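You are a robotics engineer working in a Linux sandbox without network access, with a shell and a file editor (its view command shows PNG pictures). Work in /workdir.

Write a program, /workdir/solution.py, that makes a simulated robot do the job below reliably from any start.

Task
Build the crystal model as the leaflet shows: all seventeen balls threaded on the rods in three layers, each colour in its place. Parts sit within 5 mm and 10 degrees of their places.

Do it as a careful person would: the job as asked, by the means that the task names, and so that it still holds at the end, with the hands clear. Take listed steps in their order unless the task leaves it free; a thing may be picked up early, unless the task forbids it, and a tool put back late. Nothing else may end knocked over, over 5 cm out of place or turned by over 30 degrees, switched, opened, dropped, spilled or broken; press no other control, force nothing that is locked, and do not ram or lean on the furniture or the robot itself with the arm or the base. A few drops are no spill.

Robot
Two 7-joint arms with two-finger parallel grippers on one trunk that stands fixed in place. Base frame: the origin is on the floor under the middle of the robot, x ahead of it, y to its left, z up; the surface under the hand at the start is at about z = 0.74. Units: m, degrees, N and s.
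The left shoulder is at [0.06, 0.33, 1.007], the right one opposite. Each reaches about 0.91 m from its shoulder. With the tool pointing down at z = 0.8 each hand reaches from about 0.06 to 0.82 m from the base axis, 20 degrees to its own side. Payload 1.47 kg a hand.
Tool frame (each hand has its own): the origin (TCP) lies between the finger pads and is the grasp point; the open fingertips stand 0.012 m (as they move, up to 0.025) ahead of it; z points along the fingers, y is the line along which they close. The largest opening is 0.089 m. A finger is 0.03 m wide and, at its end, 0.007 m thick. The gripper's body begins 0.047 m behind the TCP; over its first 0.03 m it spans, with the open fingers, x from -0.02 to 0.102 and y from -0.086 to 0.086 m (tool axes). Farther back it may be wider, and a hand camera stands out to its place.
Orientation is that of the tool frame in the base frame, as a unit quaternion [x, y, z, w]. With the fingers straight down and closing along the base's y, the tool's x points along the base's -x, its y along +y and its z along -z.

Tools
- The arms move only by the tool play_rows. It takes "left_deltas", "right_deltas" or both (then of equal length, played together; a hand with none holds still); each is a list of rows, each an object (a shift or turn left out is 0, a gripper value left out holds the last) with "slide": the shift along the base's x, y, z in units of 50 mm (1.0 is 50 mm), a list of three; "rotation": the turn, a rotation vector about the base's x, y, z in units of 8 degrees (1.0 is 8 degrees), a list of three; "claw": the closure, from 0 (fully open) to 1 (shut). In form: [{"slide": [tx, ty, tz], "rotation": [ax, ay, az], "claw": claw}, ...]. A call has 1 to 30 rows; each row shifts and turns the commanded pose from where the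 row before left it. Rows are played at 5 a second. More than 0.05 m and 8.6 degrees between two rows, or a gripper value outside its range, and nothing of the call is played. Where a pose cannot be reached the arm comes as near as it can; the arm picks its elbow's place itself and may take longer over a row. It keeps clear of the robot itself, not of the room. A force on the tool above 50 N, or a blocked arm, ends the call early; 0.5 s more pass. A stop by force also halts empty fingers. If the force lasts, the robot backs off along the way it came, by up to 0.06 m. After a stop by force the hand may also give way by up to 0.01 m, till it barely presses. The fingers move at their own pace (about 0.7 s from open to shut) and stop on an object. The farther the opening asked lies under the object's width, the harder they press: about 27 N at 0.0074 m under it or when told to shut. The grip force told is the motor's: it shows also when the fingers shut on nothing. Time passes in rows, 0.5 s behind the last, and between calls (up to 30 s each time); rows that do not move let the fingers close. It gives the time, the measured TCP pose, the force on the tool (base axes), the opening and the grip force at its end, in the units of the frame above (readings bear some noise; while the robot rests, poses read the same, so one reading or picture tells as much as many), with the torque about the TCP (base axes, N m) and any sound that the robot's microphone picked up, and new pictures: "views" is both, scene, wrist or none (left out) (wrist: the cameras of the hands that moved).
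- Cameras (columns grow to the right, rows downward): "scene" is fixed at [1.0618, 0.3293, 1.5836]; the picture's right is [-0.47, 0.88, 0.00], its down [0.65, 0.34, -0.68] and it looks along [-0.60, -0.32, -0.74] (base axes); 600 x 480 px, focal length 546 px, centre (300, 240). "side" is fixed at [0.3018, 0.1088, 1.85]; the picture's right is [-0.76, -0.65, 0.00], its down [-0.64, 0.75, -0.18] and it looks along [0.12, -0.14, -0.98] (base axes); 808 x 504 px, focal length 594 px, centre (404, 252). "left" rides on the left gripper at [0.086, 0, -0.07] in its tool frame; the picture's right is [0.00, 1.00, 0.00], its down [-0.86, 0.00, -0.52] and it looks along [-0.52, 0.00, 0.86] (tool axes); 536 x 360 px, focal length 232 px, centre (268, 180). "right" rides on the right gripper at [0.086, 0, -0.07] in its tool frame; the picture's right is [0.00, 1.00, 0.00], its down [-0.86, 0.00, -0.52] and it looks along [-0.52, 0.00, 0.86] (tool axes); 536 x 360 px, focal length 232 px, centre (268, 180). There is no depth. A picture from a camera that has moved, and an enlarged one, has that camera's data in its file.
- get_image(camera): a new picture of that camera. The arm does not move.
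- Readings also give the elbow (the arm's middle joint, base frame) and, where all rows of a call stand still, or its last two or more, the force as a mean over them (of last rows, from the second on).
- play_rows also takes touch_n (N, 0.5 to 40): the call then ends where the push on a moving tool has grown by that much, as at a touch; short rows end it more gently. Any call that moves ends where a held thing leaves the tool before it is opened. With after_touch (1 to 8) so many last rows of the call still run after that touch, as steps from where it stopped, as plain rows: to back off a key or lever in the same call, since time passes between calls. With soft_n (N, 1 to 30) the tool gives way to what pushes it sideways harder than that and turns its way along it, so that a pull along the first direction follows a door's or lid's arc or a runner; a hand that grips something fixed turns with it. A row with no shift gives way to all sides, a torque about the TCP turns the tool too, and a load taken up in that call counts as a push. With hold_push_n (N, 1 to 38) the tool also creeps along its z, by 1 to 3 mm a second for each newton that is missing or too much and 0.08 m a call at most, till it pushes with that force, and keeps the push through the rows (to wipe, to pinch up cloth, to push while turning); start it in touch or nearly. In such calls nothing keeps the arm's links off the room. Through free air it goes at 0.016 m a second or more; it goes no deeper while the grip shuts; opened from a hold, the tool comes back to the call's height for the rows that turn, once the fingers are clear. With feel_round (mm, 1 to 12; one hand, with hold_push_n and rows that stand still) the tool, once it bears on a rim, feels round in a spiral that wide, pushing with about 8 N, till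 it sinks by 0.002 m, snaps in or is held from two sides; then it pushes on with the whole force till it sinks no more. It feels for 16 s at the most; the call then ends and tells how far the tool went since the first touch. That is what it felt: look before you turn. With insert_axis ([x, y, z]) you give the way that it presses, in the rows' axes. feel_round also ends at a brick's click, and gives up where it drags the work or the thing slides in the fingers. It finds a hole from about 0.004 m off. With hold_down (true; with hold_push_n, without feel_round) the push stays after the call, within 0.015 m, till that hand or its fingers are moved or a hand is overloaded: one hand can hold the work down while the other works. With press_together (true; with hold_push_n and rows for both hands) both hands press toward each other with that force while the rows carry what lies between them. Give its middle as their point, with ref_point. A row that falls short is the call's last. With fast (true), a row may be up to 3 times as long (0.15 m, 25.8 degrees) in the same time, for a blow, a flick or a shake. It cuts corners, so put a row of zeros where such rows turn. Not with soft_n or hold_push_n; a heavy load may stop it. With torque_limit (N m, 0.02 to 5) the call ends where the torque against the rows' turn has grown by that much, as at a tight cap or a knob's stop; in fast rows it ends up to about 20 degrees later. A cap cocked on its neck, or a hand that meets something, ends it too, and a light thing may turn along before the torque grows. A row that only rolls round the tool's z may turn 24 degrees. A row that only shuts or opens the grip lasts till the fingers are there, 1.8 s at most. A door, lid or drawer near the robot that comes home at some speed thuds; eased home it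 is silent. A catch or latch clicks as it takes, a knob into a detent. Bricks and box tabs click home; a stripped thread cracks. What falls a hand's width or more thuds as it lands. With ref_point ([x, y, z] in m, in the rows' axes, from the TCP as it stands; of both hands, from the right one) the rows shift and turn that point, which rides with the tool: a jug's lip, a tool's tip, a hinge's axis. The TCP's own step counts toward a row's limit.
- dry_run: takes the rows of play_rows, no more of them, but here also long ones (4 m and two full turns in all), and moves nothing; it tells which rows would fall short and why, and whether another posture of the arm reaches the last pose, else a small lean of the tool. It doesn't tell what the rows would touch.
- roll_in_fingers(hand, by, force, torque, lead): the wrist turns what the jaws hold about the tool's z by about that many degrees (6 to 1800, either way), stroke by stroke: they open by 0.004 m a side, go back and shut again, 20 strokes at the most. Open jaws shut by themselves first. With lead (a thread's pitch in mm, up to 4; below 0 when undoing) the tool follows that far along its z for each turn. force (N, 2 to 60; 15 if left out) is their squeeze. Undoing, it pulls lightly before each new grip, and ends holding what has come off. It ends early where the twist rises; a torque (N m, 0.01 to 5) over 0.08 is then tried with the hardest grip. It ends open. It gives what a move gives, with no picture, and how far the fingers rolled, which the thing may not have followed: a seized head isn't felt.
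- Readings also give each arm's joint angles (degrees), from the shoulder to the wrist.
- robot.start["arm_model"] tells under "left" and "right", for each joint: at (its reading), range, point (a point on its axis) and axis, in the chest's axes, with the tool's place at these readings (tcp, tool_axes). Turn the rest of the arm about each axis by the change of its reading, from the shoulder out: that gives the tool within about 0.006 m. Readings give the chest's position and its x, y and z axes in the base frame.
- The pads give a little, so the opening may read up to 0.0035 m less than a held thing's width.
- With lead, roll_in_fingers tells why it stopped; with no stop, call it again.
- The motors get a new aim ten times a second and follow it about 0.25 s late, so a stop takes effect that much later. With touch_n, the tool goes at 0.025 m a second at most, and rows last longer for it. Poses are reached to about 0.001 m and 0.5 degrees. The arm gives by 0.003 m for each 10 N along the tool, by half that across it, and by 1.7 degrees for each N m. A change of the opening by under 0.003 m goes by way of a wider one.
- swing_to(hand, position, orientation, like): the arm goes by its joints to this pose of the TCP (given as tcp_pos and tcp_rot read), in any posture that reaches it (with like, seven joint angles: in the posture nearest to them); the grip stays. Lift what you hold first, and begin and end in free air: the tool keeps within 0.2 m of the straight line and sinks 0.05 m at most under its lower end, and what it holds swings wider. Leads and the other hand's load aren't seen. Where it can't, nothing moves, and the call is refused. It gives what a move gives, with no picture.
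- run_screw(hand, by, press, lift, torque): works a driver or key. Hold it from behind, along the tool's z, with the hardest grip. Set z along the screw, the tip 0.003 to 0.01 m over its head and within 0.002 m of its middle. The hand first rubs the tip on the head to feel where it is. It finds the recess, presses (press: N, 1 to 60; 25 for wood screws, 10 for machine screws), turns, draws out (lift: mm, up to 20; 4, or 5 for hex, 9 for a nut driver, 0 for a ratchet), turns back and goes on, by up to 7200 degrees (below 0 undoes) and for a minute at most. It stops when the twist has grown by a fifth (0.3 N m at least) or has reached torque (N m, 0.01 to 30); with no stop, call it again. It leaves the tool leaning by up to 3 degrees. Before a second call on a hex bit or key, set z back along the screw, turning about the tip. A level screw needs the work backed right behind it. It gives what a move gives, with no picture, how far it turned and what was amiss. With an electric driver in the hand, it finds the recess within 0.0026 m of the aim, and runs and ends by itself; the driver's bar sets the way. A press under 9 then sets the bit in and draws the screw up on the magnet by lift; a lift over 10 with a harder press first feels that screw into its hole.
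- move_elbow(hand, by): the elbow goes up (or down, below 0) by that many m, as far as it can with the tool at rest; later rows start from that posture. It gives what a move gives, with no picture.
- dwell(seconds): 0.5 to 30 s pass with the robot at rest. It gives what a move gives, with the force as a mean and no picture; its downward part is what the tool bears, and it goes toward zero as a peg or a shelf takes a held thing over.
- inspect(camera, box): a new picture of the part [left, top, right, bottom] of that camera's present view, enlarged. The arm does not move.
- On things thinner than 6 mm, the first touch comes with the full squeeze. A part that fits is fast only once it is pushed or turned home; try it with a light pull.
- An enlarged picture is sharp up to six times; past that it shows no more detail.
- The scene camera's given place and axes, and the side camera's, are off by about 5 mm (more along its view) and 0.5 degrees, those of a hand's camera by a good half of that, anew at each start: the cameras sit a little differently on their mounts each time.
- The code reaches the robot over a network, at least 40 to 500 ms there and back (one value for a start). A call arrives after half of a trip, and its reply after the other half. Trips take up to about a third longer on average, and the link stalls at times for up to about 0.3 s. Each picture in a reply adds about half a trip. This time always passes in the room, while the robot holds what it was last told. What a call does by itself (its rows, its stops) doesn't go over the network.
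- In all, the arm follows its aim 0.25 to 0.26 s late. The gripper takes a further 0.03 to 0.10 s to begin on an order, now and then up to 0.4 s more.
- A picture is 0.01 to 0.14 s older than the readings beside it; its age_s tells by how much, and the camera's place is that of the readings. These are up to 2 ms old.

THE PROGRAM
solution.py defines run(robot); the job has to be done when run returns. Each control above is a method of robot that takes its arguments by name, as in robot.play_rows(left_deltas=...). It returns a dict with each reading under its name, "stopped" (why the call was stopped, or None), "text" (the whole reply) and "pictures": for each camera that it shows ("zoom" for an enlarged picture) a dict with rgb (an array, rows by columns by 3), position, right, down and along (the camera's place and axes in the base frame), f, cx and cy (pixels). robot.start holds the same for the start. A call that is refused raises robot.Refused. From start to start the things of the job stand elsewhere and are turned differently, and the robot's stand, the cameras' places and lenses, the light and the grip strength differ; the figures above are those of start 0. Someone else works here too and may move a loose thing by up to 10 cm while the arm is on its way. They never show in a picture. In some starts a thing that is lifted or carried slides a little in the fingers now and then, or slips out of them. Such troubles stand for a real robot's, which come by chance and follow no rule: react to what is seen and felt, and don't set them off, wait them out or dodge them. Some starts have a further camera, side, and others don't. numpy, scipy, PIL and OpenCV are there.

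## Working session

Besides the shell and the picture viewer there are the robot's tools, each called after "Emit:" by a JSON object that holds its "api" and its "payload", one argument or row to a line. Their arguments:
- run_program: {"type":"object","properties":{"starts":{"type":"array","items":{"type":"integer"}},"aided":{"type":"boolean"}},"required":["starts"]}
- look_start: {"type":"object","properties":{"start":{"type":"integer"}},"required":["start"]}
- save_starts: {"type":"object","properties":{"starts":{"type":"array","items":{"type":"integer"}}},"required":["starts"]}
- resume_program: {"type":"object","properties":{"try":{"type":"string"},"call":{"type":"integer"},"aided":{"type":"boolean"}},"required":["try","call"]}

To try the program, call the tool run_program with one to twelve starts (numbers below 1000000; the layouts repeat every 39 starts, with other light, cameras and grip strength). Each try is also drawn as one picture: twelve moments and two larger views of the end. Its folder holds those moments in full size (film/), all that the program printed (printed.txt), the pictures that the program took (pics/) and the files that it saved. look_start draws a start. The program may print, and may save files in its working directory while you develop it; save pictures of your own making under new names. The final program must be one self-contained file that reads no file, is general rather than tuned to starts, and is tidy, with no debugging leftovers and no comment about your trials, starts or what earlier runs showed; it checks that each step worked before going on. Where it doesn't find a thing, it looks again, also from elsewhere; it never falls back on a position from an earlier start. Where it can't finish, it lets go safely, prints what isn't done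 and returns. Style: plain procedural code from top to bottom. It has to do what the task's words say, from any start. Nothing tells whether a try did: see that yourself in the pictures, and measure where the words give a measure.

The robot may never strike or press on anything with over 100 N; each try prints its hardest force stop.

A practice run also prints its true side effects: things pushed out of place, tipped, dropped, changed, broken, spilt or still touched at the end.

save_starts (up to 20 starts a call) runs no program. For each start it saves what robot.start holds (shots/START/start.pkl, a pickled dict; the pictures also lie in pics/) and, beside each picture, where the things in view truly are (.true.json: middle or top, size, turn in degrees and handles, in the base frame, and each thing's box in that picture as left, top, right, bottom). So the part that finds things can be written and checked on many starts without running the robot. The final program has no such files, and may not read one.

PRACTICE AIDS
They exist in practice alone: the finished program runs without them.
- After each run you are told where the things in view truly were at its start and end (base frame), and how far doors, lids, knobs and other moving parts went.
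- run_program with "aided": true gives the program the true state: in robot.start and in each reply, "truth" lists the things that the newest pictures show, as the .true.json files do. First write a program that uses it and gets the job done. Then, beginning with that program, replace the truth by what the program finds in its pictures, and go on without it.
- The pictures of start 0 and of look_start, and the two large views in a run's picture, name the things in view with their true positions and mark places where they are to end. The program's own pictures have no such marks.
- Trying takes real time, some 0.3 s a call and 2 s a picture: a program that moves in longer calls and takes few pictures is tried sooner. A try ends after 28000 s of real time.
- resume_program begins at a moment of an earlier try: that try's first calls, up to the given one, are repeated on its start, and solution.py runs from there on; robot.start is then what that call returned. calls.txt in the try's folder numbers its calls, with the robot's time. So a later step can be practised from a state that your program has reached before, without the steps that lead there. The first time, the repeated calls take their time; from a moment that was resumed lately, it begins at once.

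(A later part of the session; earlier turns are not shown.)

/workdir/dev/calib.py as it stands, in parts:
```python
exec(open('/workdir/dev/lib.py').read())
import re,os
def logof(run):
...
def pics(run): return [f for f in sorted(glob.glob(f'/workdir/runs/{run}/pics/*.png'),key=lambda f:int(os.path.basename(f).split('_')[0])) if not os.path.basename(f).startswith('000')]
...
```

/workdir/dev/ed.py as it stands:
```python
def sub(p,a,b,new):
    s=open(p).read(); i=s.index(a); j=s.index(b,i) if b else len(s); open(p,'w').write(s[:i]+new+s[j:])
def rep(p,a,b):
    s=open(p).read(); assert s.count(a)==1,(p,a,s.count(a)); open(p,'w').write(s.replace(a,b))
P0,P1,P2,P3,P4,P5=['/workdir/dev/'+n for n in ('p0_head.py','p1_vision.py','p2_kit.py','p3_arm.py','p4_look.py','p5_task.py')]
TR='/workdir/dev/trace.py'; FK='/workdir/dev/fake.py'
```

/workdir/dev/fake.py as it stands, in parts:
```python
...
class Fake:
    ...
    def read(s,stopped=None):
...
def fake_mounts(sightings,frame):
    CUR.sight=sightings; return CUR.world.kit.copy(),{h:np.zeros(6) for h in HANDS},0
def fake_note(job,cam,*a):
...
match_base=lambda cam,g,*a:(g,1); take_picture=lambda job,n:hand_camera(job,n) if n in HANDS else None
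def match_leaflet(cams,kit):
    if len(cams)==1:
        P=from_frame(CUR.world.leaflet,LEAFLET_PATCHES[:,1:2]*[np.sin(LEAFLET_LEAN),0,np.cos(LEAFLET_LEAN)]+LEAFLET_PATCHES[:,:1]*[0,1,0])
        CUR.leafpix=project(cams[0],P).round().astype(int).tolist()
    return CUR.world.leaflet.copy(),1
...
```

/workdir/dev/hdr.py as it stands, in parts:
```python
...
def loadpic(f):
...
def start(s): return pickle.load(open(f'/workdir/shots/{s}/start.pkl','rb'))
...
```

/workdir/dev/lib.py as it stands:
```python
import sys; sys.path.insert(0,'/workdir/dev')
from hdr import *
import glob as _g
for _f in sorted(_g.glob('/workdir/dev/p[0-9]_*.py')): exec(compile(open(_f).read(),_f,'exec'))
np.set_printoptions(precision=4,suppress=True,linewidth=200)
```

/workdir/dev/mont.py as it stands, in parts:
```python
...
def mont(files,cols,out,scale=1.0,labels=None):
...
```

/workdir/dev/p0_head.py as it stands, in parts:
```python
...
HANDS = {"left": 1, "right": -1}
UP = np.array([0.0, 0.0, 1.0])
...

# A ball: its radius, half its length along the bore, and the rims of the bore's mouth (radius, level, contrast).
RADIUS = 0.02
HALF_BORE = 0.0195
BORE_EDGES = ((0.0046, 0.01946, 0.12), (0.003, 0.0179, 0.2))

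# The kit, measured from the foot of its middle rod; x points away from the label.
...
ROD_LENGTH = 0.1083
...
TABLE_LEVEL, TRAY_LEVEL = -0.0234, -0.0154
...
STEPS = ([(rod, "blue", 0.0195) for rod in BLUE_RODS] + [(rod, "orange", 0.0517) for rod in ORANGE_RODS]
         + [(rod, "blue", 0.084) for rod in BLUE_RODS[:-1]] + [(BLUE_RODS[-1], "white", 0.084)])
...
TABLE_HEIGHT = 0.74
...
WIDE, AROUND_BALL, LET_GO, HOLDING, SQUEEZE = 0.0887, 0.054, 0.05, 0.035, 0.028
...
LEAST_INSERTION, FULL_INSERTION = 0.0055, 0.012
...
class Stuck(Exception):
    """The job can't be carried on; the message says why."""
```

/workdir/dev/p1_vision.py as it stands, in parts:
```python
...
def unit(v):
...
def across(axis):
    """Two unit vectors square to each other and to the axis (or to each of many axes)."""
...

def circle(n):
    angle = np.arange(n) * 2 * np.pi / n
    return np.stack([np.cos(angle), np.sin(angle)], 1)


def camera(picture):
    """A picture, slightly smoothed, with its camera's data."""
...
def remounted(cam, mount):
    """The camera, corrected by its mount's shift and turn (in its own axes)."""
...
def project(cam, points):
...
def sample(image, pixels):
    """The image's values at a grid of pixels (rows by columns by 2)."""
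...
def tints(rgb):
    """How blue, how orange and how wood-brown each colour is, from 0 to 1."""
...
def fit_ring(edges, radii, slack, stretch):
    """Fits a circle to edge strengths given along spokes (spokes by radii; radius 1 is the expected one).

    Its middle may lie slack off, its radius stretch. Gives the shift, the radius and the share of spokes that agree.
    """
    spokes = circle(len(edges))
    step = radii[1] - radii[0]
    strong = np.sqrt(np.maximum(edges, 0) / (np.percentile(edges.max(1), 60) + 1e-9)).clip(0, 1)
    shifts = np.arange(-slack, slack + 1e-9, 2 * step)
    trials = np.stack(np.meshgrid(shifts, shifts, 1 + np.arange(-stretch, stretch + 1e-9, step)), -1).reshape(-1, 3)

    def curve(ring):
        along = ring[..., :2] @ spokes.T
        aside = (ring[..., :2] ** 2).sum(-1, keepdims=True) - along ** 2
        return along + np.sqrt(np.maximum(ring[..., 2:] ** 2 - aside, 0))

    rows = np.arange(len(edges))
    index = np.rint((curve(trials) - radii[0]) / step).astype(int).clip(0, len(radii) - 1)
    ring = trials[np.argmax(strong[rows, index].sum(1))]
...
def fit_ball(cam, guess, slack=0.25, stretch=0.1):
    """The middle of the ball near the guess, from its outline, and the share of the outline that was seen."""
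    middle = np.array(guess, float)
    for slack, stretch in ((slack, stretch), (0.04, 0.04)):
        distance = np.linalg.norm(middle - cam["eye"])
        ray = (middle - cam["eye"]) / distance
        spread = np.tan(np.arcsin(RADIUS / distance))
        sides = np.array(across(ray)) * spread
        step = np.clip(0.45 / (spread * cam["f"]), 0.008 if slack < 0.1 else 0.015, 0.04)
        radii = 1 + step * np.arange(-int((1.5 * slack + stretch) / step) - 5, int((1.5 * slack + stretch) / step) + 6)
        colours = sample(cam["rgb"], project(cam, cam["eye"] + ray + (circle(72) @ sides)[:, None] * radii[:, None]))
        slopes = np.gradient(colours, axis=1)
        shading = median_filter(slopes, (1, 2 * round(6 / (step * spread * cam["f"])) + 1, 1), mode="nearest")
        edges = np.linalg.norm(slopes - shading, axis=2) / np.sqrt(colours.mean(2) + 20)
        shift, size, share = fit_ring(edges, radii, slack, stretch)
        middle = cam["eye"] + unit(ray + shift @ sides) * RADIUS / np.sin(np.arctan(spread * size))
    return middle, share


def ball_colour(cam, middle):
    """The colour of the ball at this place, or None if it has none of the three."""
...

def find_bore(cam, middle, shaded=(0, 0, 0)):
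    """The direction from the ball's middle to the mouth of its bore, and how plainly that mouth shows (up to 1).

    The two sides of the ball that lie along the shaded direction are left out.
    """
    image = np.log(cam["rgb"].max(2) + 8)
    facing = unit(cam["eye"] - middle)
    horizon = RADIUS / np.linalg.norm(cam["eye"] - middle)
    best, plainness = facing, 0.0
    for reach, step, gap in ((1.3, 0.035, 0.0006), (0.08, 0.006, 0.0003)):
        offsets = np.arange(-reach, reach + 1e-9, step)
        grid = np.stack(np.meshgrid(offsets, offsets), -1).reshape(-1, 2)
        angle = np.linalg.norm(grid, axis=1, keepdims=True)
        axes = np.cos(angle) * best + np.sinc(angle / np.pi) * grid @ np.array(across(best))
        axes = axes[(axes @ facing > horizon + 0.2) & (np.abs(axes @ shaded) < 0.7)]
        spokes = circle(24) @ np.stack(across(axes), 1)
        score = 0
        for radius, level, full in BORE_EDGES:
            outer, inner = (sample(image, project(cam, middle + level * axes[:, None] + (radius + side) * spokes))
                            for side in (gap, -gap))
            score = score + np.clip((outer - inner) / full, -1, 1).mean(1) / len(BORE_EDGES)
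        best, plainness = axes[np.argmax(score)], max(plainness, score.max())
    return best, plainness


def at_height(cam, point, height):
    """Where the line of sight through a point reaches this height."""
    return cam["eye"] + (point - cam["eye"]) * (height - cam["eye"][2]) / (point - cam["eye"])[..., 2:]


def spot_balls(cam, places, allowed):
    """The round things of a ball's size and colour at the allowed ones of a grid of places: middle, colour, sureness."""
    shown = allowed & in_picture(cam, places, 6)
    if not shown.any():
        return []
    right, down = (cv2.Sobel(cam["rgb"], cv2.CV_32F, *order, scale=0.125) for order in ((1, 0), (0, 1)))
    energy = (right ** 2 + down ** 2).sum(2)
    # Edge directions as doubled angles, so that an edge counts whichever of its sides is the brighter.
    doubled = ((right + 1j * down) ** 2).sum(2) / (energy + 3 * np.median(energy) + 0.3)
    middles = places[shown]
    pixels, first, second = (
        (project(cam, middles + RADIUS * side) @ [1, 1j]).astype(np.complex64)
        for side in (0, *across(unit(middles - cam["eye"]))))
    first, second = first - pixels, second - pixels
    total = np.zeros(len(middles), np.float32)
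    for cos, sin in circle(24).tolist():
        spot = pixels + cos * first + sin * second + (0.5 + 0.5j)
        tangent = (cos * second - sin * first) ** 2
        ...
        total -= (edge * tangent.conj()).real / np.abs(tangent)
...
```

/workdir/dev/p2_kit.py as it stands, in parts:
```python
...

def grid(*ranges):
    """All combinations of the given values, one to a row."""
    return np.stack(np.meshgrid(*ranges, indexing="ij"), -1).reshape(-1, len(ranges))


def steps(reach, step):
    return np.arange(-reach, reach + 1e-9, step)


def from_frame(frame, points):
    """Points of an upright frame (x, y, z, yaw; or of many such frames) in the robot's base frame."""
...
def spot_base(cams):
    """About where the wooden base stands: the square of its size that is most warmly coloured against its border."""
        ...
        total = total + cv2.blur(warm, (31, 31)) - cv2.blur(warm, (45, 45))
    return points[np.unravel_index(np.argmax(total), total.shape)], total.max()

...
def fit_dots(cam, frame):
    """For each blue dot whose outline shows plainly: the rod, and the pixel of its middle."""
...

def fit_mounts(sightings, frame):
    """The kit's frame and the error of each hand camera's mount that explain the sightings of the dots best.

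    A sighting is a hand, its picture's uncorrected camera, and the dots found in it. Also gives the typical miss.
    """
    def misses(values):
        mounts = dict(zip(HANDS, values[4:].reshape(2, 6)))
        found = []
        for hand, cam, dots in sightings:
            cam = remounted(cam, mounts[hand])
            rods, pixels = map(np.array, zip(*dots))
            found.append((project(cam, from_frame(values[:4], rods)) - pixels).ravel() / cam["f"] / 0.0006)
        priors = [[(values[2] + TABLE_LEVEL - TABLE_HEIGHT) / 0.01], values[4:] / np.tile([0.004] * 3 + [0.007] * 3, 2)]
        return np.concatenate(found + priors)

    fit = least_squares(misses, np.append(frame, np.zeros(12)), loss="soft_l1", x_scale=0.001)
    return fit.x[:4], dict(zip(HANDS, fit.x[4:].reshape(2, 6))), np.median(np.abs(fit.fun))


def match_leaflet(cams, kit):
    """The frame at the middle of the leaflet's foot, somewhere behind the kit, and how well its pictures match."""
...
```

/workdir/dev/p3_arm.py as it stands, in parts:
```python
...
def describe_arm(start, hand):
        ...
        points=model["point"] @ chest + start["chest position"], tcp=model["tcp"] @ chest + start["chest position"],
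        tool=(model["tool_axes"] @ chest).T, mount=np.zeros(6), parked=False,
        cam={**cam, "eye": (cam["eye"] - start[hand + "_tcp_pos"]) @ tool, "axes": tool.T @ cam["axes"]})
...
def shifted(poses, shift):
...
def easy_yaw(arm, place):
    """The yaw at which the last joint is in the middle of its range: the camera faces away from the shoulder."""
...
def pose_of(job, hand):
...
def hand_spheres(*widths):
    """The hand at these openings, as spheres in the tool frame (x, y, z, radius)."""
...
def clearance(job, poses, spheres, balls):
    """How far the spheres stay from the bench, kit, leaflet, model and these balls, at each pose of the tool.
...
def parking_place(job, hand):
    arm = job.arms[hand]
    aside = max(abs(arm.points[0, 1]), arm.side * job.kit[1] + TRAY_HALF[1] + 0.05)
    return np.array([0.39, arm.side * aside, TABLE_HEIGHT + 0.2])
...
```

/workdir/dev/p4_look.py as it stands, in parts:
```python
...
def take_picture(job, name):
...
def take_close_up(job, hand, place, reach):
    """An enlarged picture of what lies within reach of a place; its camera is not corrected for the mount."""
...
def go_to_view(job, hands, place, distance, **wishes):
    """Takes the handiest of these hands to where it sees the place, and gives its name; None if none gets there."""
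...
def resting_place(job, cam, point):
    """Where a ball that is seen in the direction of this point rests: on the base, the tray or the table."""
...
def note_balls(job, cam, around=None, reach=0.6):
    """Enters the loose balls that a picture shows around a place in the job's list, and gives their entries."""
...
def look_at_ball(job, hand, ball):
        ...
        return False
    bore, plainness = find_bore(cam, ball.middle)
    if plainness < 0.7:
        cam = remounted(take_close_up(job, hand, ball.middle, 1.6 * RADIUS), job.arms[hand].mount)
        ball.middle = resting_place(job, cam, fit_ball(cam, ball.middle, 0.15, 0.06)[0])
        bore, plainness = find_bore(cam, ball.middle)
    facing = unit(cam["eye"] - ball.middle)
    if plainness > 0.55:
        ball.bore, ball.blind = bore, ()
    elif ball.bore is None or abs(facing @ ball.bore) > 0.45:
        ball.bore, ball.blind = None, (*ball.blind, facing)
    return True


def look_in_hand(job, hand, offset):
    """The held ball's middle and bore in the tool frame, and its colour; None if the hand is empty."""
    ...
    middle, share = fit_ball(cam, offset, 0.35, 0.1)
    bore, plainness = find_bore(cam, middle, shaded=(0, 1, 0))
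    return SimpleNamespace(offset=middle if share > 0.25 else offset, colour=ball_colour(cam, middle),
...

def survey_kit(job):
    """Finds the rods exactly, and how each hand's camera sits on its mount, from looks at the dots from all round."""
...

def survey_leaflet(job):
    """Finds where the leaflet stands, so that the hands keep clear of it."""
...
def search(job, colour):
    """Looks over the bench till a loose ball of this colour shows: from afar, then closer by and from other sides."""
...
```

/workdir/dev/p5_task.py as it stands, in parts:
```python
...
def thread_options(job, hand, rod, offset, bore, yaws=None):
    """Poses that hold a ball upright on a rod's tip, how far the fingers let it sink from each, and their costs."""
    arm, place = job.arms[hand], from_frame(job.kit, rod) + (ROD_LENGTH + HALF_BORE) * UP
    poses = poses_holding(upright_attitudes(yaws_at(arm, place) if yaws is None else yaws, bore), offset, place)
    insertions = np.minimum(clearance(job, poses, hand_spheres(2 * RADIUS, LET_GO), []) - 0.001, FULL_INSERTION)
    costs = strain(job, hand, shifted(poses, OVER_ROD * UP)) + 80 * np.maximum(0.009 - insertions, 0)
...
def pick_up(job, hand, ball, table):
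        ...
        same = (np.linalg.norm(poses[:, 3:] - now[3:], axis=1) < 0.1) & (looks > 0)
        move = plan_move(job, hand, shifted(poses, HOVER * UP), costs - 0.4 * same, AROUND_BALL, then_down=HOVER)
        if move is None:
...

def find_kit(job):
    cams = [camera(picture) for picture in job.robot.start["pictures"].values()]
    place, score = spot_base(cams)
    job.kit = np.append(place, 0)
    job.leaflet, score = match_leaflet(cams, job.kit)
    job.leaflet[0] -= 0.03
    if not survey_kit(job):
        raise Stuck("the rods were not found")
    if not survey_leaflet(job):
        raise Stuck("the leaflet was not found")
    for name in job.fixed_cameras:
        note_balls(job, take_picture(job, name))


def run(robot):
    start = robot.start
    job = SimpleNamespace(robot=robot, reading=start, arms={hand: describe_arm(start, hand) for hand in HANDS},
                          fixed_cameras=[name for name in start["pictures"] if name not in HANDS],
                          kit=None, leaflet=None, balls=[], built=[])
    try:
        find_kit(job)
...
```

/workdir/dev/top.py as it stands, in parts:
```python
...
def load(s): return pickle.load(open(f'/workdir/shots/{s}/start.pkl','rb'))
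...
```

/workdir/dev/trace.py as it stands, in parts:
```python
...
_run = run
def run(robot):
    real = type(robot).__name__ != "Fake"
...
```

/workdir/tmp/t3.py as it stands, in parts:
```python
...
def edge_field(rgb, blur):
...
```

```bash
cd /workdir; cat > tmp/e1.py <<'EOF'
import sys; sys.path.insert(0,'/workdir/dev')
from ed import *
rep(P0,'''# A ball: its radius, half its length along the bore, and the rims of the bore's mouth (radius, level, contrast).
RADIUS = 0.02
HALF_BORE = 0.0195
BORE_EDGES = ((0.0046, 0.01946, 0.12), (0.003, 0.0179, 0.2))
''','''# A ball: its radius, that of its faceted outline, half its length along the bore, and the bore's rims (radius, level).
RADIUS = 0.02
OUTLINE = 0.01975
HALF_BORE = 0.0195
OUTER_RIM, INNER_RIM = (0.0046, 0.01946), (0.003, 0.0179)
''')
rep(P1,'spread = np.tan(np.arcsin(RADIUS / distance))','spread = np.tan(np.arcsin(OUTLINE / distance))')
rep(P1,'unit(ray + shift @ sides) * RADIUS / np.sin','unit(ray + shift @ sides) * OUTLINE / np.sin')
sub(P2,'def grid(*ranges):','def from_frame','')
rep(P1,'''def circle(n):''','''def grid(*ranges):
    """All combinations of the given values, one to a row."""
    return np.stack(np.meshgrid(*ranges, indexing="ij"), -1).reshape(-1, len(ranges))


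def steps(reach, step):
    return np.arange(-reach, reach + 1e-9, step)


def circle(n):''')
rep(P1,'''    shifts = np.arange(-slack, slack + 1e-9, 2 * step)
    trials = np.stack(np.meshgrid(shifts, shifts, 1 + np.arange(-stretch, stretch + 1e-9, step)), -1).reshape(-1, 3)
''','''    trials = grid(steps(slack, 2 * step), steps(slack, 2 * step), 1 + steps(stretch, step))
''')
sub(P1,'def find_bore(','def at_height','''def edge_field(image, blur, floor):
    """An image's edges as vectors of doubled angle, so that an edge counts whichever of its sides is the brighter.

    Their length nears 1 where an edge stands out from the image's grain by far more than the floor.
    """
    right, down = (cv2.Sobel(image, cv2.CV_32F, *order, scale=0.125) for order in ((1, 0), (0, 1)))
    field = np.dstack([(right ** 2 - down ** 2).sum(2), 2 * (right * down).sum(2), (right ** 2 + down ** 2).sum(2)])
    field = cv2.GaussianBlur(field, (0, 0), blur)
    return field[..., :2] / (field[..., 2:] + floor * (np.median(field[..., 2]) + 0.01))


def find_bore(cam, middle, shaded=(0, 0, 0)):
    """The direction from a ball's middle to the mouth of its bore in a close-up; None if no mouth shows.

    The two sides of the ball that lie along the shaded direction are left out.
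    """
    image = 20 * np.sqrt(cam["rgb"] + 8)
    image -= cv2.GaussianBlur(image, (0, 0), 2.5)
    best = facing = unit(cam["eye"] - middle)
    horizon = RADIUS / np.linalg.norm(cam["eye"] - middle)
    for reach, step, blur, floor, needed in ((1.3, 0.03, 1.2, 2, 0.42), (0.1, 0.006, 0.5, 30, -1)):
        field = edge_field(image, blur, floor)
        offsets = grid(steps(reach, step), steps(reach, step))
        angle = np.linalg.norm(offsets, axis=1, keepdims=True)
        axes = np.cos(angle) * best + np.sinc(angle / np.pi) * offsets @ np.array(across(best))
        axes = axes[(axes @ facing > horizon + 0.2) & (np.abs(axes @ shaded) < 0.7)]
        spokes = circle(24) @ np.stack(across(axes), 1)
        agreements = []
        for radius, level in (OUTER_RIM, INNER_RIM):
            pixels = project(cam, middle + level * axes[:, None] + radius * spokes)
            tangents = ((np.roll(pixels, 1, 1) - np.roll(pixels, -1, 1)) @ [1, 1j]) ** 2
            agreements.append(-(sample(field, pixels) @ [1, 1j] * tangents.conj()).real / np.abs(tangents))
        inner_shown = (axes[:, None] - spokes) @ facing > horizon
        scores = (agreements[0] + agreements[1] * inner_shown).sum(1) / (1 + inner_shown).sum(1)
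        if scores.max() < needed:
            return None
        best = axes[np.argmax(scores)]
    return best


''')
sub(P1,'    right, down = (cv2.Sobel(cam["rgb"]','    middles = places[shown]','''    doubled = edge_field(cam["rgb"] / 3, 0.3, 3).view(np.complex64)[..., 0]
''')
sub(P2,'def fit_mounts(','def match_leaflet','''def fit_mounts(sightings, frame):
    """What explains the sightings of the dots best: the kit's frame, each hand's errors, and the typical miss.

    A sighting is a hand, its picture's uncorrected camera, and the dots found in it. A hand's errors are those of its
    camera's mount (six numbers) and its bias: how far off the arm takes the kit to be (three).
    """
    def misses(values):
        errors = dict(zip(HANDS, values[4:].reshape(2, 9)))
        found = [[(values[2] + TABLE_LEVEL - TABLE_HEIGHT) / 0.005], values[4:] / np.tile(np.repeat([0.003, 0.005, 0.0005], 3), 2)]
        for hand, cam, dots in sightings:
            rods, pixels = map(np.array, zip(*dots))
            places = from_frame(values[:4], rods) + errors[hand][6:]
            found.append((project(remounted(cam, errors[hand][:6]), places) - pixels).ravel() / cam["f"] / 0.0012)
        return np.concatenate(found)

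    fit = least_squares(misses, np.append(frame, np.zeros(18)), loss="soft_l1", x_scale=0.001)
    return fit.x[:4], dict(zip(HANDS, fit.x[4:].reshape(2, 9))), np.median(np.abs(fit.fun))


''')
rep(P2,'np.argmax(total), total.shape)], total.max()','np.argmax(total), total.shape)]')
rep(P3,'mount=np.zeros(6), parked=False','mount=np.zeros(6), bias=np.zeros(3), parked=False')
rep(P5,'arm, place = job.arms[hand], from_frame(job.kit, rod) + (ROD_LENGTH + HALF_BORE) * UP','''arm = job.arms[hand]
    place = from_frame(job.kit, rod) + arm.bias + (ROD_LENGTH + HALF_BORE) * UP''')
rep(P5,'insertions = np.minimum(clearance(job, poses, hand_spheres(2 * RADIUS, LET_GO), []) - 0.001, FULL_INSERTION)',
'''gaps = clearance(job, shifted(poses, -arm.bias), hand_spheres(2 * RADIUS, LET_GO), [])
    insertions = np.minimum(gaps - 0.001, FULL_INSERTION)''')
rep(P5,'costs - 0.4 * same','costs - 0.4 * looks ** 2 * same')
sub(P4,'    bore, plainness = find_bore(cam, ball.middle)\n    if plainness < 0.7','def look_in_hand','''    cam = remounted(take_close_up(job, hand, ball.middle, 1.6 * RADIUS), job.arms[hand].mount)
    ball.middle = resting_place(job, cam, fit_ball(cam, ball.middle, 0.15, 0.06)[0])
    bore, facing = find_bore(cam, ball.middle), unit(cam["eye"] - ball.middle)
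    if bore is not None:
        ball.bore, ball.blind = bore, ()
    elif ball.bore is None or abs(facing @ ball.bore) > 0.45:
        ball.bore, ball.blind = None, (*ball.blind, facing)
    return True


''')
sub(P4,'    bore, plainness = find_bore(cam, middle, shaded','def survey_kit','''    bore = find_bore(cam, middle, shaded=(0, 1, 0)) if share > 0.25 else None
    return SimpleNamespace(offset=middle if share > 0.25 else offset, colour=ball_colour(cam, middle),
                           bore=None if bore is None else -np.sign(bore[2]) * bore)


''')
sub(P4,'def survey_kit','def survey_leaflet','''def survey_kit(job, shrink):
    """Finds the rods exactly, and each hand's errors, from looks at the dots from all round; shrink varies the views."""
    sightings, miss = [], np.inf
    for hand in sorted(HANDS, key=lambda name: HANDS[name] * job.kit[1]):
        arm = job.arms[hand]
        way = shrink * np.sign(pose_of(job, hand)[5] - easy_yaw(arm, job.kit))
        for turn, distance, aim in ((2.2, 0.4, (0, -0.1)), (1.3, 0.26, (0.3, -0.25)), (0.3, 0.4, (-0.3, 0)),
                                    (-0.5, 0.26, (0, 0.1)), (-1.3, 0.4, (0.3, -0.4)), (-2.2, 0.26, (-0.3, -0.1))):
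            if not go_to_view(job, [hand], job.kit[:3], distance if sightings else 0.4, aim=aim, turn=way * turn):
                continue
            cam = take_close_up(job, hand, job.kit[:3], 0.07 if sightings else 0.12)
            frame, score = match_base(remounted(cam, arm.mount), job.kit, *((0.018, 0.07) if sightings else (0.039, np.pi)))
            dots = fit_dots(remounted(cam, arm.mount), frame)
            if score > 0.4 and len(dots) >= 4:
                sightings.append((hand, cam, dots))
                job.kit, errors, miss = fit_mounts(sightings, frame)
                for name, error in errors.items():
                    job.arms[name].mount, job.arms[name].bias = error[:6], error[6:]
    return miss < 0.8 and all(sum(name == hand for name, _, _ in sightings) >= 3 for hand in HANDS)


''')
sub(P5,'def find_kit','def run(robot)','''def find_kit(job):
    """Finds the rods and the leaflet, first roughly and then exactly, and notes the balls that show meanwhile."""
    cams = [camera(picture) for picture in job.robot.start["pictures"].values()]
    for shrink in (1, 0.8, 0.6):
        job.kit = np.append(spot_base(cams), 0)
        job.leaflet = match_leaflet(cams, job.kit)[0] - [0.03, 0, 0, 0]
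        if survey_kit(job, shrink) and survey_leaflet(job):
            for name in job.fixed_cameras:
                note_balls(job, take_picture(job, name))
            return
        cams = []
        for hand, side in HANDS.items():
            job.arms[hand].mount = np.zeros(6)
            if go_to_view(job, [hand], np.array([0.55, 0.1 * side, TABLE_HEIGHT]), 0.45):
                cams.append(take_picture(job, hand))
        cams += [take_picture(job, name) for name in job.fixed_cameras]
    raise Stuck("the rods and the leaflet were not found")


''')
rep(FK,"{h:np.zeros(6) for h in HANDS},0","{h:np.zeros(9) for h in HANDS},0")
EOF
python3 tmp/e1.py; cat > tmp/t1.py <<'EOF'
exec(open('/workdir/dev/calib.py').read().split("if __name__")[0])
D=pickle.load(open('/workdir/tmp/sight.pkl','rb'))
for r,S in D.items():
    S2=[(h,c,d) for h,c,d,f in S if len(d)>=4]
    kit,e,miss=fit_mounts(S2,S[-1][3]); print(r,len(S2),kit,round(miss,2),{h:(v*1000).round(1).tolist() for h,v in e.items()})
n=0;t=time.time();res=[]
for f,m in pickle.load(open('/workdir/tmp/bz.pkl','rb')):
    c=camera(loadpic(f)); sh=c['axes'][:,0] if np.linalg.norm(m-c['eye'])<0.135 else np.zeros(3)
    m2,s=fit_ball(c,m,0.35,0.1)
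    res.append(find_bore(c,m2,sh) is not None)
print(len(res),sum(res),time.time()-t)
EOF
python3 tmp/t1.py; grep -n "" runs/010_start44/printed.txt | sed -n 55,100p | cut -c1-220
```

```text
009_start0 12 [0.5797 0.0199 0.7632 0.0001] 0.28 {'left': [-1.6, -2.1, -3.8, 1.3, 1.8, -0.9, 0.4, 0.1, 0.2], 'right': [0.4, 0.1, -5.2, -3.0, -6.7, 0.1, -0.4, -0.1, -0.2]}
010_start59 12 [0.6302 0.0202 0.7634 0.0002] 0.24 {'left': [-1.3, 0.2, 1.9, -6.0, 0.9, 3.1, 0.3, -0.4, 0.2], 'right': [0.7, 2.1, -2.8, 1.0, -2.0, 2.1, -0.3, 0.4, -0.2]}
010_start70 12 [0.5794 0.1205 0.7631 0.0001] 0.24 {'left': [1.0, -0.2, 0.0, -1.3, 0.6, -3.6, -0.1, -0.4, 0.0], 'right': [4.0, 0.3, 1.9, 1.3, 3.1, -3.0, 0.1, 0.4, -0.0]}
010_start49 12 [0.5799 0.0204 0.7628 0.0003] 0.29 {'left': [2.5, 1.2, -6.1, -3.3, -1.4, 1.0, -0.6, 0.0, 0.1], 'right': [-0.3, -0.5, 5.0, 2.4, -0.8, 6.5, 0.6, -0.0, -0.1]}
010_start53 12 [ 0.5802  0.0701  0.7636 -0.001 ] 0.33 {'left': [1.8, 2.4, -0.9, -0.5, 7.7, -2.8, -0.3, 0.2, 0.1], 'right': [1.6, -2.4, -2.1, -0.9, -1.5, 2.7, 0.3, -0.2, -0.1]}
010_start44 12 [ 0.6299 -0.0297  0.764  -0.    ] 0.24 {'left': [0.8, 2.5, -2.5, 0.9, 1.0, 1.8, 0.3, -0.4, 0.2], 'right': [1.3, -2.4, -0.6, -0.2, -1.4, -1.7, -0.3, 0.4, -0.2]}
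010_start64 12 [ 0.68   -0.0797  0.764   0.0001] 0.29 {'left': [1.0, -4.5, 4.0, 9.6, -0.3, -2.6, 0.3, 0.5, 0.3], 'right': [0.8, -1.5, -1.9, 2.8, 1.4, -9.6, -0.3, -0.5, -0.3]}
255 247 34.94197082519531
55:  53.0 p0   base [0.628, -0.0299, 0.7629, 0.0015] 1.24
56:  53.0 p0   kit 7 [0.6297, -0.0295, 0.7641, -0.0002] {'left': [-0.5, 2.7, -3.2, 0.4, 4.2, 2.4], 'right': [1.3, -2.0, -0.8, 0.7, -1.4, -1.2]} 0.82
57:  53.0 p0   plan right ([0.6854, 0.0256, 1.0839, -6.0, -45.0, 173.0], (0.53)) best 0.53
58:  57.5 p0   went right  at [0.6843, 0.026, 1.0848] q [77.0, 37.0, -58.0, 82.0, 2.0, 40.0, 42.0]
59:  57.5 p0   leaflet [0.816, 0.008, 0.741, -0.06] 0.73
60:  57.5 p0   noted 11 known {'blue': 9, 'orange': 2, 'white': 0}
61:  57.5 p0   noted 14 known {'blue': 10, 'orange': 3, 'white': 1}
62:  57.5 p0   noted 12 known {'blue': 12, 'orange': 3, 'white': 1}
63:  57.5 p0 === step 0 blue [0.0, 0.0] known 16
64:  57.5 p0 choose ('blue', [0.7755, -0.0108, 0.7602], [0.0, 0.0, 1.0], (0.96), 0) right 0.81
65:  57.5 p0     swing None [0.7746, -0.011, 0.7735, 6.0, -23.0, 194.0] [77.0, 37.0, -58.0, 82.0, 2.0, 40.0, 42.0]
66:  57.5 p0     swing None [0.7746, -0.011, 0.7735, 6.0, -23.0, 194.0] [77.0, 37.0, -58.0, 82.0, 2.0, 40.0, 42.0]
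67:  57.5 p0     swing None [0.7746, -0.0105, 0.7735, -7.0, -23.0, 164.0] [77.0, 37.0, -58.0, 82.0, 2.0, 40.0, 42.0]
68:  57.5 p0     swing None [0.7746, -0.0105, 0.7735, -7.0, -23.0, 164.0] [77.0, 37.0, -58.0, 82.0, 2.0, 40.0, 42.0]
69:  57.5 p0   plan right ([0.7747, -0.0113, 0.8235, 13.0, -20.0, 214.0], (3.18)) best 2.31
70:  64.0 p0   went right  at [0.7747, -0.0123, 0.8234] q [34.0, 60.0, -19.0, 59.0, 29.0, 41.0, -25.0]
71:  64.0 p0   look True ('blue', [0.776, -0.0111, 0.7602], [0.87, 0.11, 0.48], (0.96), 1)
72:  64.0 p0   plan right ([0.7752, -0.0114, 0.8235, 10.0, -22.0, 204.0], (6.95)) best 6.95
73:  66.2 p0   went right  at [0.7752, -0.0104, 0.8234] q [37.0, 61.0, -23.0, 60.0, 28.0, 40.0, -13.0]
74:  66.2 p0   look True ('blue', [0.7759, -0.0106, 0.7602], [0.88, 0.1, 0.47], (0.96), 1)
75:  66.2 p0   plan right ([0.7752, -0.011, 0.8235, 10.0, -22.0, 204.0], (6.59)) best 6.59
76:  70.5 p0     fingers 0.028 at [0.7757, -0.0105, 0.7746] F [-0.5, 0.2, -0.4]
77:  72.7 p0   in hand ('blue', [-5.8, 0.4, 14.7], [0.96, 0.25, -0.1]) was [-4.6, 0.0, 12.5] w 0.0396
78:  72.7 p0   plan right FAILED best inf
79:  72.7 p0 threaded False
80:  72.7 p0 put down
81:  72.7 p0     swing 1 [0.4049, 0.0253, 0.7745, -22.0, -39.0, 165.0] [37.0, 60.0, -22.0, 61.0, 28.0, 39.0, -13.0]
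82:  72.7 p0   plan right ([0.4049, 0.0253, 0.8245, -22.0, -39.0, 165.0], (3.62)) best 3.62
83:  79.3 p0   went right  at [0.4051, 0.0253, 0.825] q [117.0, 36.0, -59.0, 125.0, -23.0, 38.0, 97.0]
84:  84.8 p0     STOP right stopped in row 11 (right hand): TOUCH at [0.4052, 0.026, 0.7735, -22.0, -39.0, 165.0] aim [0.4049, 0.0253, 0.7705, -22.0, -39.0, 165.0] F [0.1, 0.1, 0.4] w 0.0396
85:  84.8 p0     fingers 0.05 at [0.4052, 0.026, 0.7735] F [0.1, 0.1, 0.4]
86:  87.1 p0 === step 0 blue [0.0, 0.0] known 16
87:  87.1 p0 choose ('blue', [0.41, 0.0212, 0.7592], [0.55, -0.3, 0.78], 1.0, 0) right 0.61
88:  87.1 p0   plan right ([0.4103, 0.021, 0.822, 5.0, 11.0, 155.0], (2.11)) best 2.11
89:  90.0 p0   went right  at [0.4104, 0.0221, 0.8224] q [70.0, 23.0, -31.0, 116.0, 28.0, 53.0, 47.0]
90:  90.0 p0   look True ('blue', [0.4095, 0.0202, 0.7602], [0.51, -0.36, 0.78], 1.0, 1)
91:  90.0 p0   plan right ([0.4098, 0.02, 0.8229, 5.0, 11.0, 155.0], (1.9)) best 1.9
92:  94.4 p0     fingers 0.028 at [0.4101, 0.0198, 0.7727] F [-0.5, 0.6, -0.4]
93:  96.7 p0   in hand ('blue', [2.5, 0.4, 14.8], [0.5, 0.16, -0.85]) was [2.3, -0.0, 12.5] w 0.0392
94:  96.7 p0   plan right ([0.6199, -0.0282, 0.9152, -5.0, -31.0, 188.0], (0.13)) best 0.13
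95: 100.4 p0   went right  at [0.6202, -0.0282, 0.9146] q [72.0, 28.0, -44.0, 108.0, -6.0, 28.0, 32.0]
96: 100.4 p0   in hand ('blue', [2.7, 0.4, 14.8], [0.5, 0.15, -0.86]) was [2.5, 0.4, 14.8] w 0.0392
97: 106.7 p0     fingers 0.05 at [0.6199, -0.0296, 0.8954] F [1.7, -1.4, 0.8]
98: 109.0 p0 threaded True
99: 109.0 p0 seated True
100: 109.0 p0 === step 1 blue [0.036, 0.02] known 15
```

```bash
cd /workdir; cat > tmp/t2.py <<'EOF'
exec(open('/workdir/dev/calib.py').read().split("if __name__")[0])
D=pickle.load(open('/workdir/tmp/sight.pkl','rb'))
out=[]
for r in ('009_start0','010_start44','010_start64'):
    S=D[r]; kit,e,miss=fit_mounts([(h,c,d) for h,c,d,f in S if len(d)>=4],S[-1][3])
    hands=[];hand=None
    for l in logof(r).splitlines():
        m=re.search(r'(?:went|go) (left|right)',l)
        if m: hand=m[1]
        if 'seated' in l and 'True' in l: hands.append(hand)
    fs=[]
    for f in pics(r)[12:]:
        if 'zoom' not in f: continue
        j=json.load(open(f[:-4]+'.json'))
        if j['f']<450 and j['position'][2]>0.93 and np.linalg.norm(np.array(j['position'][:2])-kit[:2])<0.2: fs.append(f)
    print(r,len(hands),len(fs))
    for k,(h,f) in enumerate(zip(hands,fs)): out.append((r,k,f,kit,e[h][:6]))
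pickle.dump(out,open('/workdir/tmp/seat.pkl','wb'))
ims=[]
for r,k,f,kit,m in out[17:34:1]:
    c=remounted(camera(loadpic(f)),m); im=cv2.imread(f); mid=from_frame(kit,STEPS[k][0])+STEPS[k][2]*UP
    for x,y in project(c,mid+RADIUS*circle(24)@np.array(across(unit(mid-c['eye'])))): cv2.circle(im,(int(x),int(y)),2,(0,255,0),-1)
    ims.append(im[:,88:448])
mont(ims[:15],5,'/workdir/tmp/a.png',0.8)
EOF
python3 tmp/t2.py
```

```text
009_start0 0 17
010_start44 17 17
010_start64 17 17
```

View /workdir/tmp/a.png

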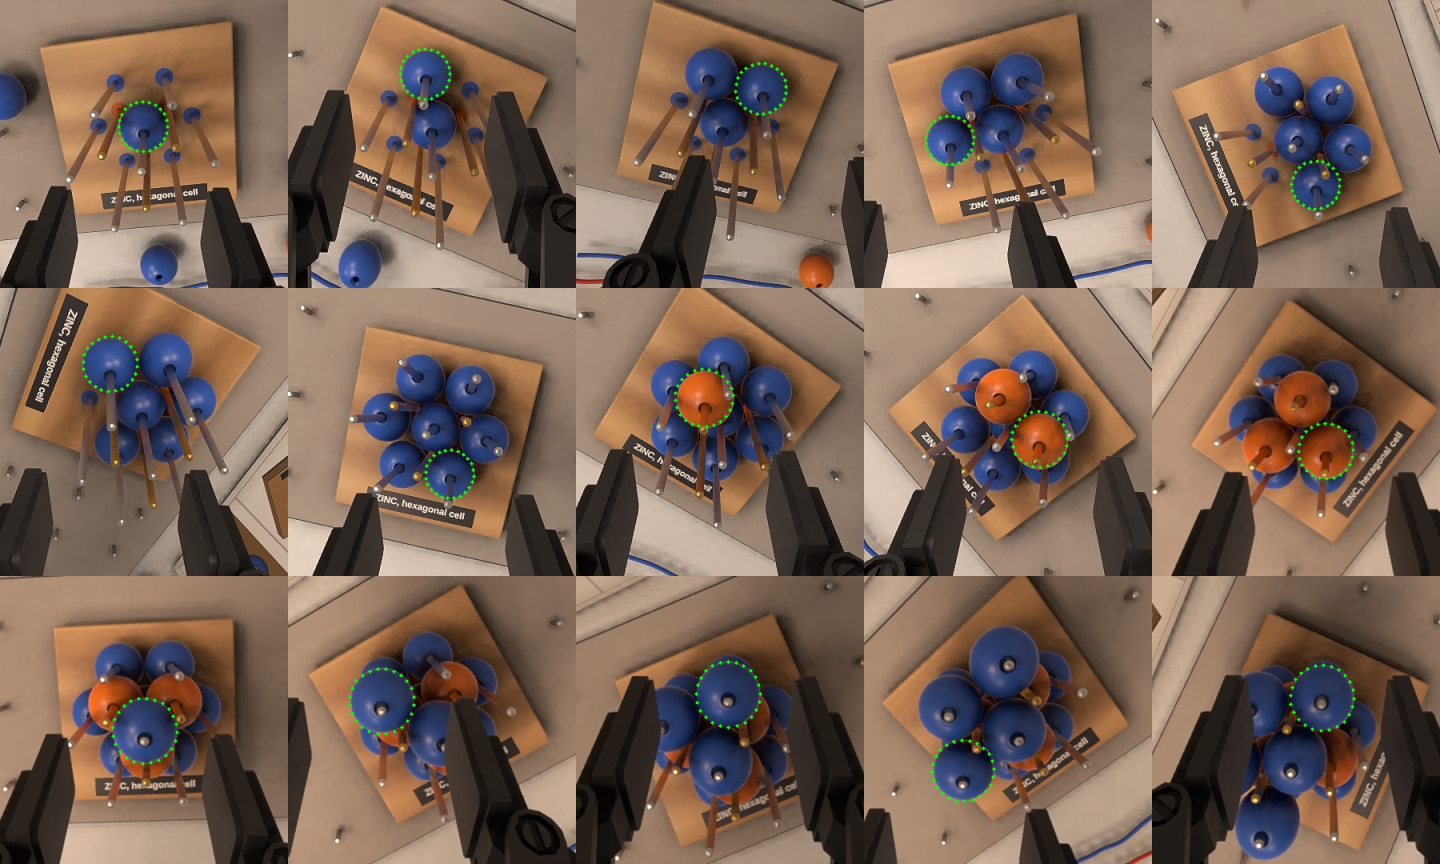

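```bash
cd /workdir; cat > tmp/t4.py <<'EOF'
exec(open('/workdir/dev/calib.py').read().split("if __name__")[0])
D=pickle.load(open('/workdir/tmp/sight.pkl','rb'))
out=pickle.load(open('/workdir/tmp/seat.pkl','rb'))
def seat_of(kit,step): return from_frame(kit,step[0])+step[2]*UP
def first_met(cam, rays, kit, built):
    depths, names = np.full(len(rays), np.inf), np.full(len(rays), "", "U6")
    for step in built:
        offset = seat_of(kit, step) - cam["eye"]
        along = rays @ offset
        inside = along ** 2 - offset @ offset + (RADIUS+0.001) ** 2
        depth = np.where(inside > 0, along - np.sqrt(np.abs(inside)), np.inf)
        names[depth < depths] = step[1]
        depths = np.minimum(depths, depth)
    return depths,names
def seated(cam,kit,built,step):
    mid=seat_of(kit,step); facing=unit(cam['eye']-mid)
    disc=(circle(24)[:,None]*np.array([0.3,0.45,0.6,0.75,0.88])[:,None]).reshape(-1,2)
    pts=mid+RADIUS*(disc@np.array(across(facing))+np.sqrt(1-(disc**2).sum(1,keepdims=True))*facing)
    d,names=first_met(cam,unit(pts-cam['eye']),kit,built)
    telling=(d>np.linalg.norm(pts-cam['eye'],axis=1))&(names!=step[1])
    rgb=sample(cam['rgb'],project(cam,pts[None]))[0]
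    t=tints(rgb); t['white']=(1-sum(t.values())).clip(0,1)
    m,sh=fit_ball(cam,mid,0.06,0.04)
    return t[step[1]][telling].mean(),telling.mean(),sh,np.linalg.norm(np.cross(m-mid,facing))*1000,(m-mid)@facing*1000
for r,k,f,kit,m in out:
    c=remounted(camera(loadpic(f)),m)
    print(r[-2:],k,np.round(seated(c,kit,STEPS[:k],STEPS[k]),2),'absent',np.round(seated(c,kit,STEPS[:k+1],STEPS[k+1]),2) if k<16 else '')
EOF
python3 tmp/t4.py
```

```text
44 0 [0.84 1.   0.71 0.06 0.72] absent [0.08 1.   0.43 1.36 8.72]
44 1 [0.87 0.98 0.76 0.53 1.92] absent [ 0.11  1.    0.43  2.33 -7.89]
44 2 [0.82 1.   0.79 1.02 4.43] absent [ 0.06  0.98  0.47  0.86 -7.56]
44 3 [ 0.88  1.    0.83  0.48 -4.86] absent [ 0.05  0.98  0.33  0.24 15.66]
44 4 [0.88 1.   0.82 0.43 0.6 ] absent [0.02 0.95 0.19 1.29 2.35]
44 5 [0.68 1.   0.51 0.82 0.26] absent [ 0.1   1.    0.25  1.23 12.83]
44 6 [0.85 1.   0.53 0.83 2.35] absent [ 0.01  1.    0.33  1.14 -8.12]
44 7 [0.88 1.   0.93 0.37 3.94] absent [0.   1.   0.22 1.99 3.97]
44 8 [0.91 0.98 0.94 0.73 3.97] absent [ 0.01  0.98  0.33  0.45 12.68]
44 9 [ 0.96  0.98  0.46  0.51 -1.5 ] absent [  0.01   0.89   0.33   2.16 -10.29]
44 10 [0.85 0.88 0.83 1.17 0.77] absent [ 0.01  0.88  0.29  1.91 -9.13]
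44 11 [0.86 0.66 0.72 0.99 1.05] absent [ 0.    0.67  0.18  2.48 -3.02]
44 12 [0.89 0.74 0.94 1.03 2.23] absent [ 0.    0.88  0.19  1.09 11.57]
44 13 [ 0.88  0.86  0.82  1.13 -3.  ] absent [0.   0.52 0.35 1.21 6.76]
44 14 [ 0.85  0.91  0.68  0.5  -5.99] absent [0.   0.91 0.24 1.51 2.55]
44 15 [ 0.89  0.76  0.69  0.93 -1.05] absent [0.4  1.   0.28 1.02 4.48]
44 16 [ 0.96  0.98  0.78  1.09 -0.11] absent 
64 0 [ 0.85  1.    0.75  0.44 -4.8 ] absent [ 0.1   1.    0.46  0.77 10.85]
64 1 [0.82 1.   0.86 1.29 1.68] absent [ 0.1   1.    0.24  1.45 -6.37]
64 2 [0.88 1.   0.79 0.74 3.95] absent [  0.09   0.99   0.4    0.45 -12.85]
64 3 [ 0.82  1.    0.72  0.77 -4.11] absent [ 0.09  1.    0.33  2.09 -5.94]
64 4 [0.77 1.   0.72 0.54 1.79] absent [ 0.07  1.    0.4   0.62 22.07]
64 5 [ 0.91  0.98  0.72  0.85 -2.13] absent [ 0.08  0.96  0.36  1.96 -5.41]
64 6 [0.89 1.   0.79 0.83 2.67] absent [0.01 1.   0.28 1.42 5.66]
64 7 [0.92 1.   0.88 0.86 3.12] absent [0.05 1.   0.33 1.83 1.82]
64 8 [0.91 1.   0.92 1.18 3.29] absent [ 0.06  1.    0.21  1.71 10.44]
64 9 [0.97 1.   0.78 0.3  4.88] absent [0.   0.92 0.39 1.75 1.94]
64 10 [0.78 0.92 0.74 0.56 3.4 ] absent [ 0.    0.57  0.31  0.76 10.15]
64 11 [0.79 0.58 0.82 1.33 0.23] absent [ 0.    0.53  0.29  1.5  10.93]
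64 12 [0.79 0.48 0.86 0.56 2.74] absent [0.   0.87 0.21 0.75 1.68]
64 13 [ 0.69  0.75  0.86  0.66 -5.13] absent [ 0.01  0.65  0.26  1.5  -2.49]
64 14 [0.82 0.46 0.86 0.45 2.56] absent [ 0.    0.88  0.32  0.91 13.61]
64 15 [ 0.82  0.88  0.79  1.31 -2.94] absent [ 0.47  1.    0.26  2.1  -9.27]
64 16 [ 0.93  0.97  0.75  0.09 -0.31] absent 
```

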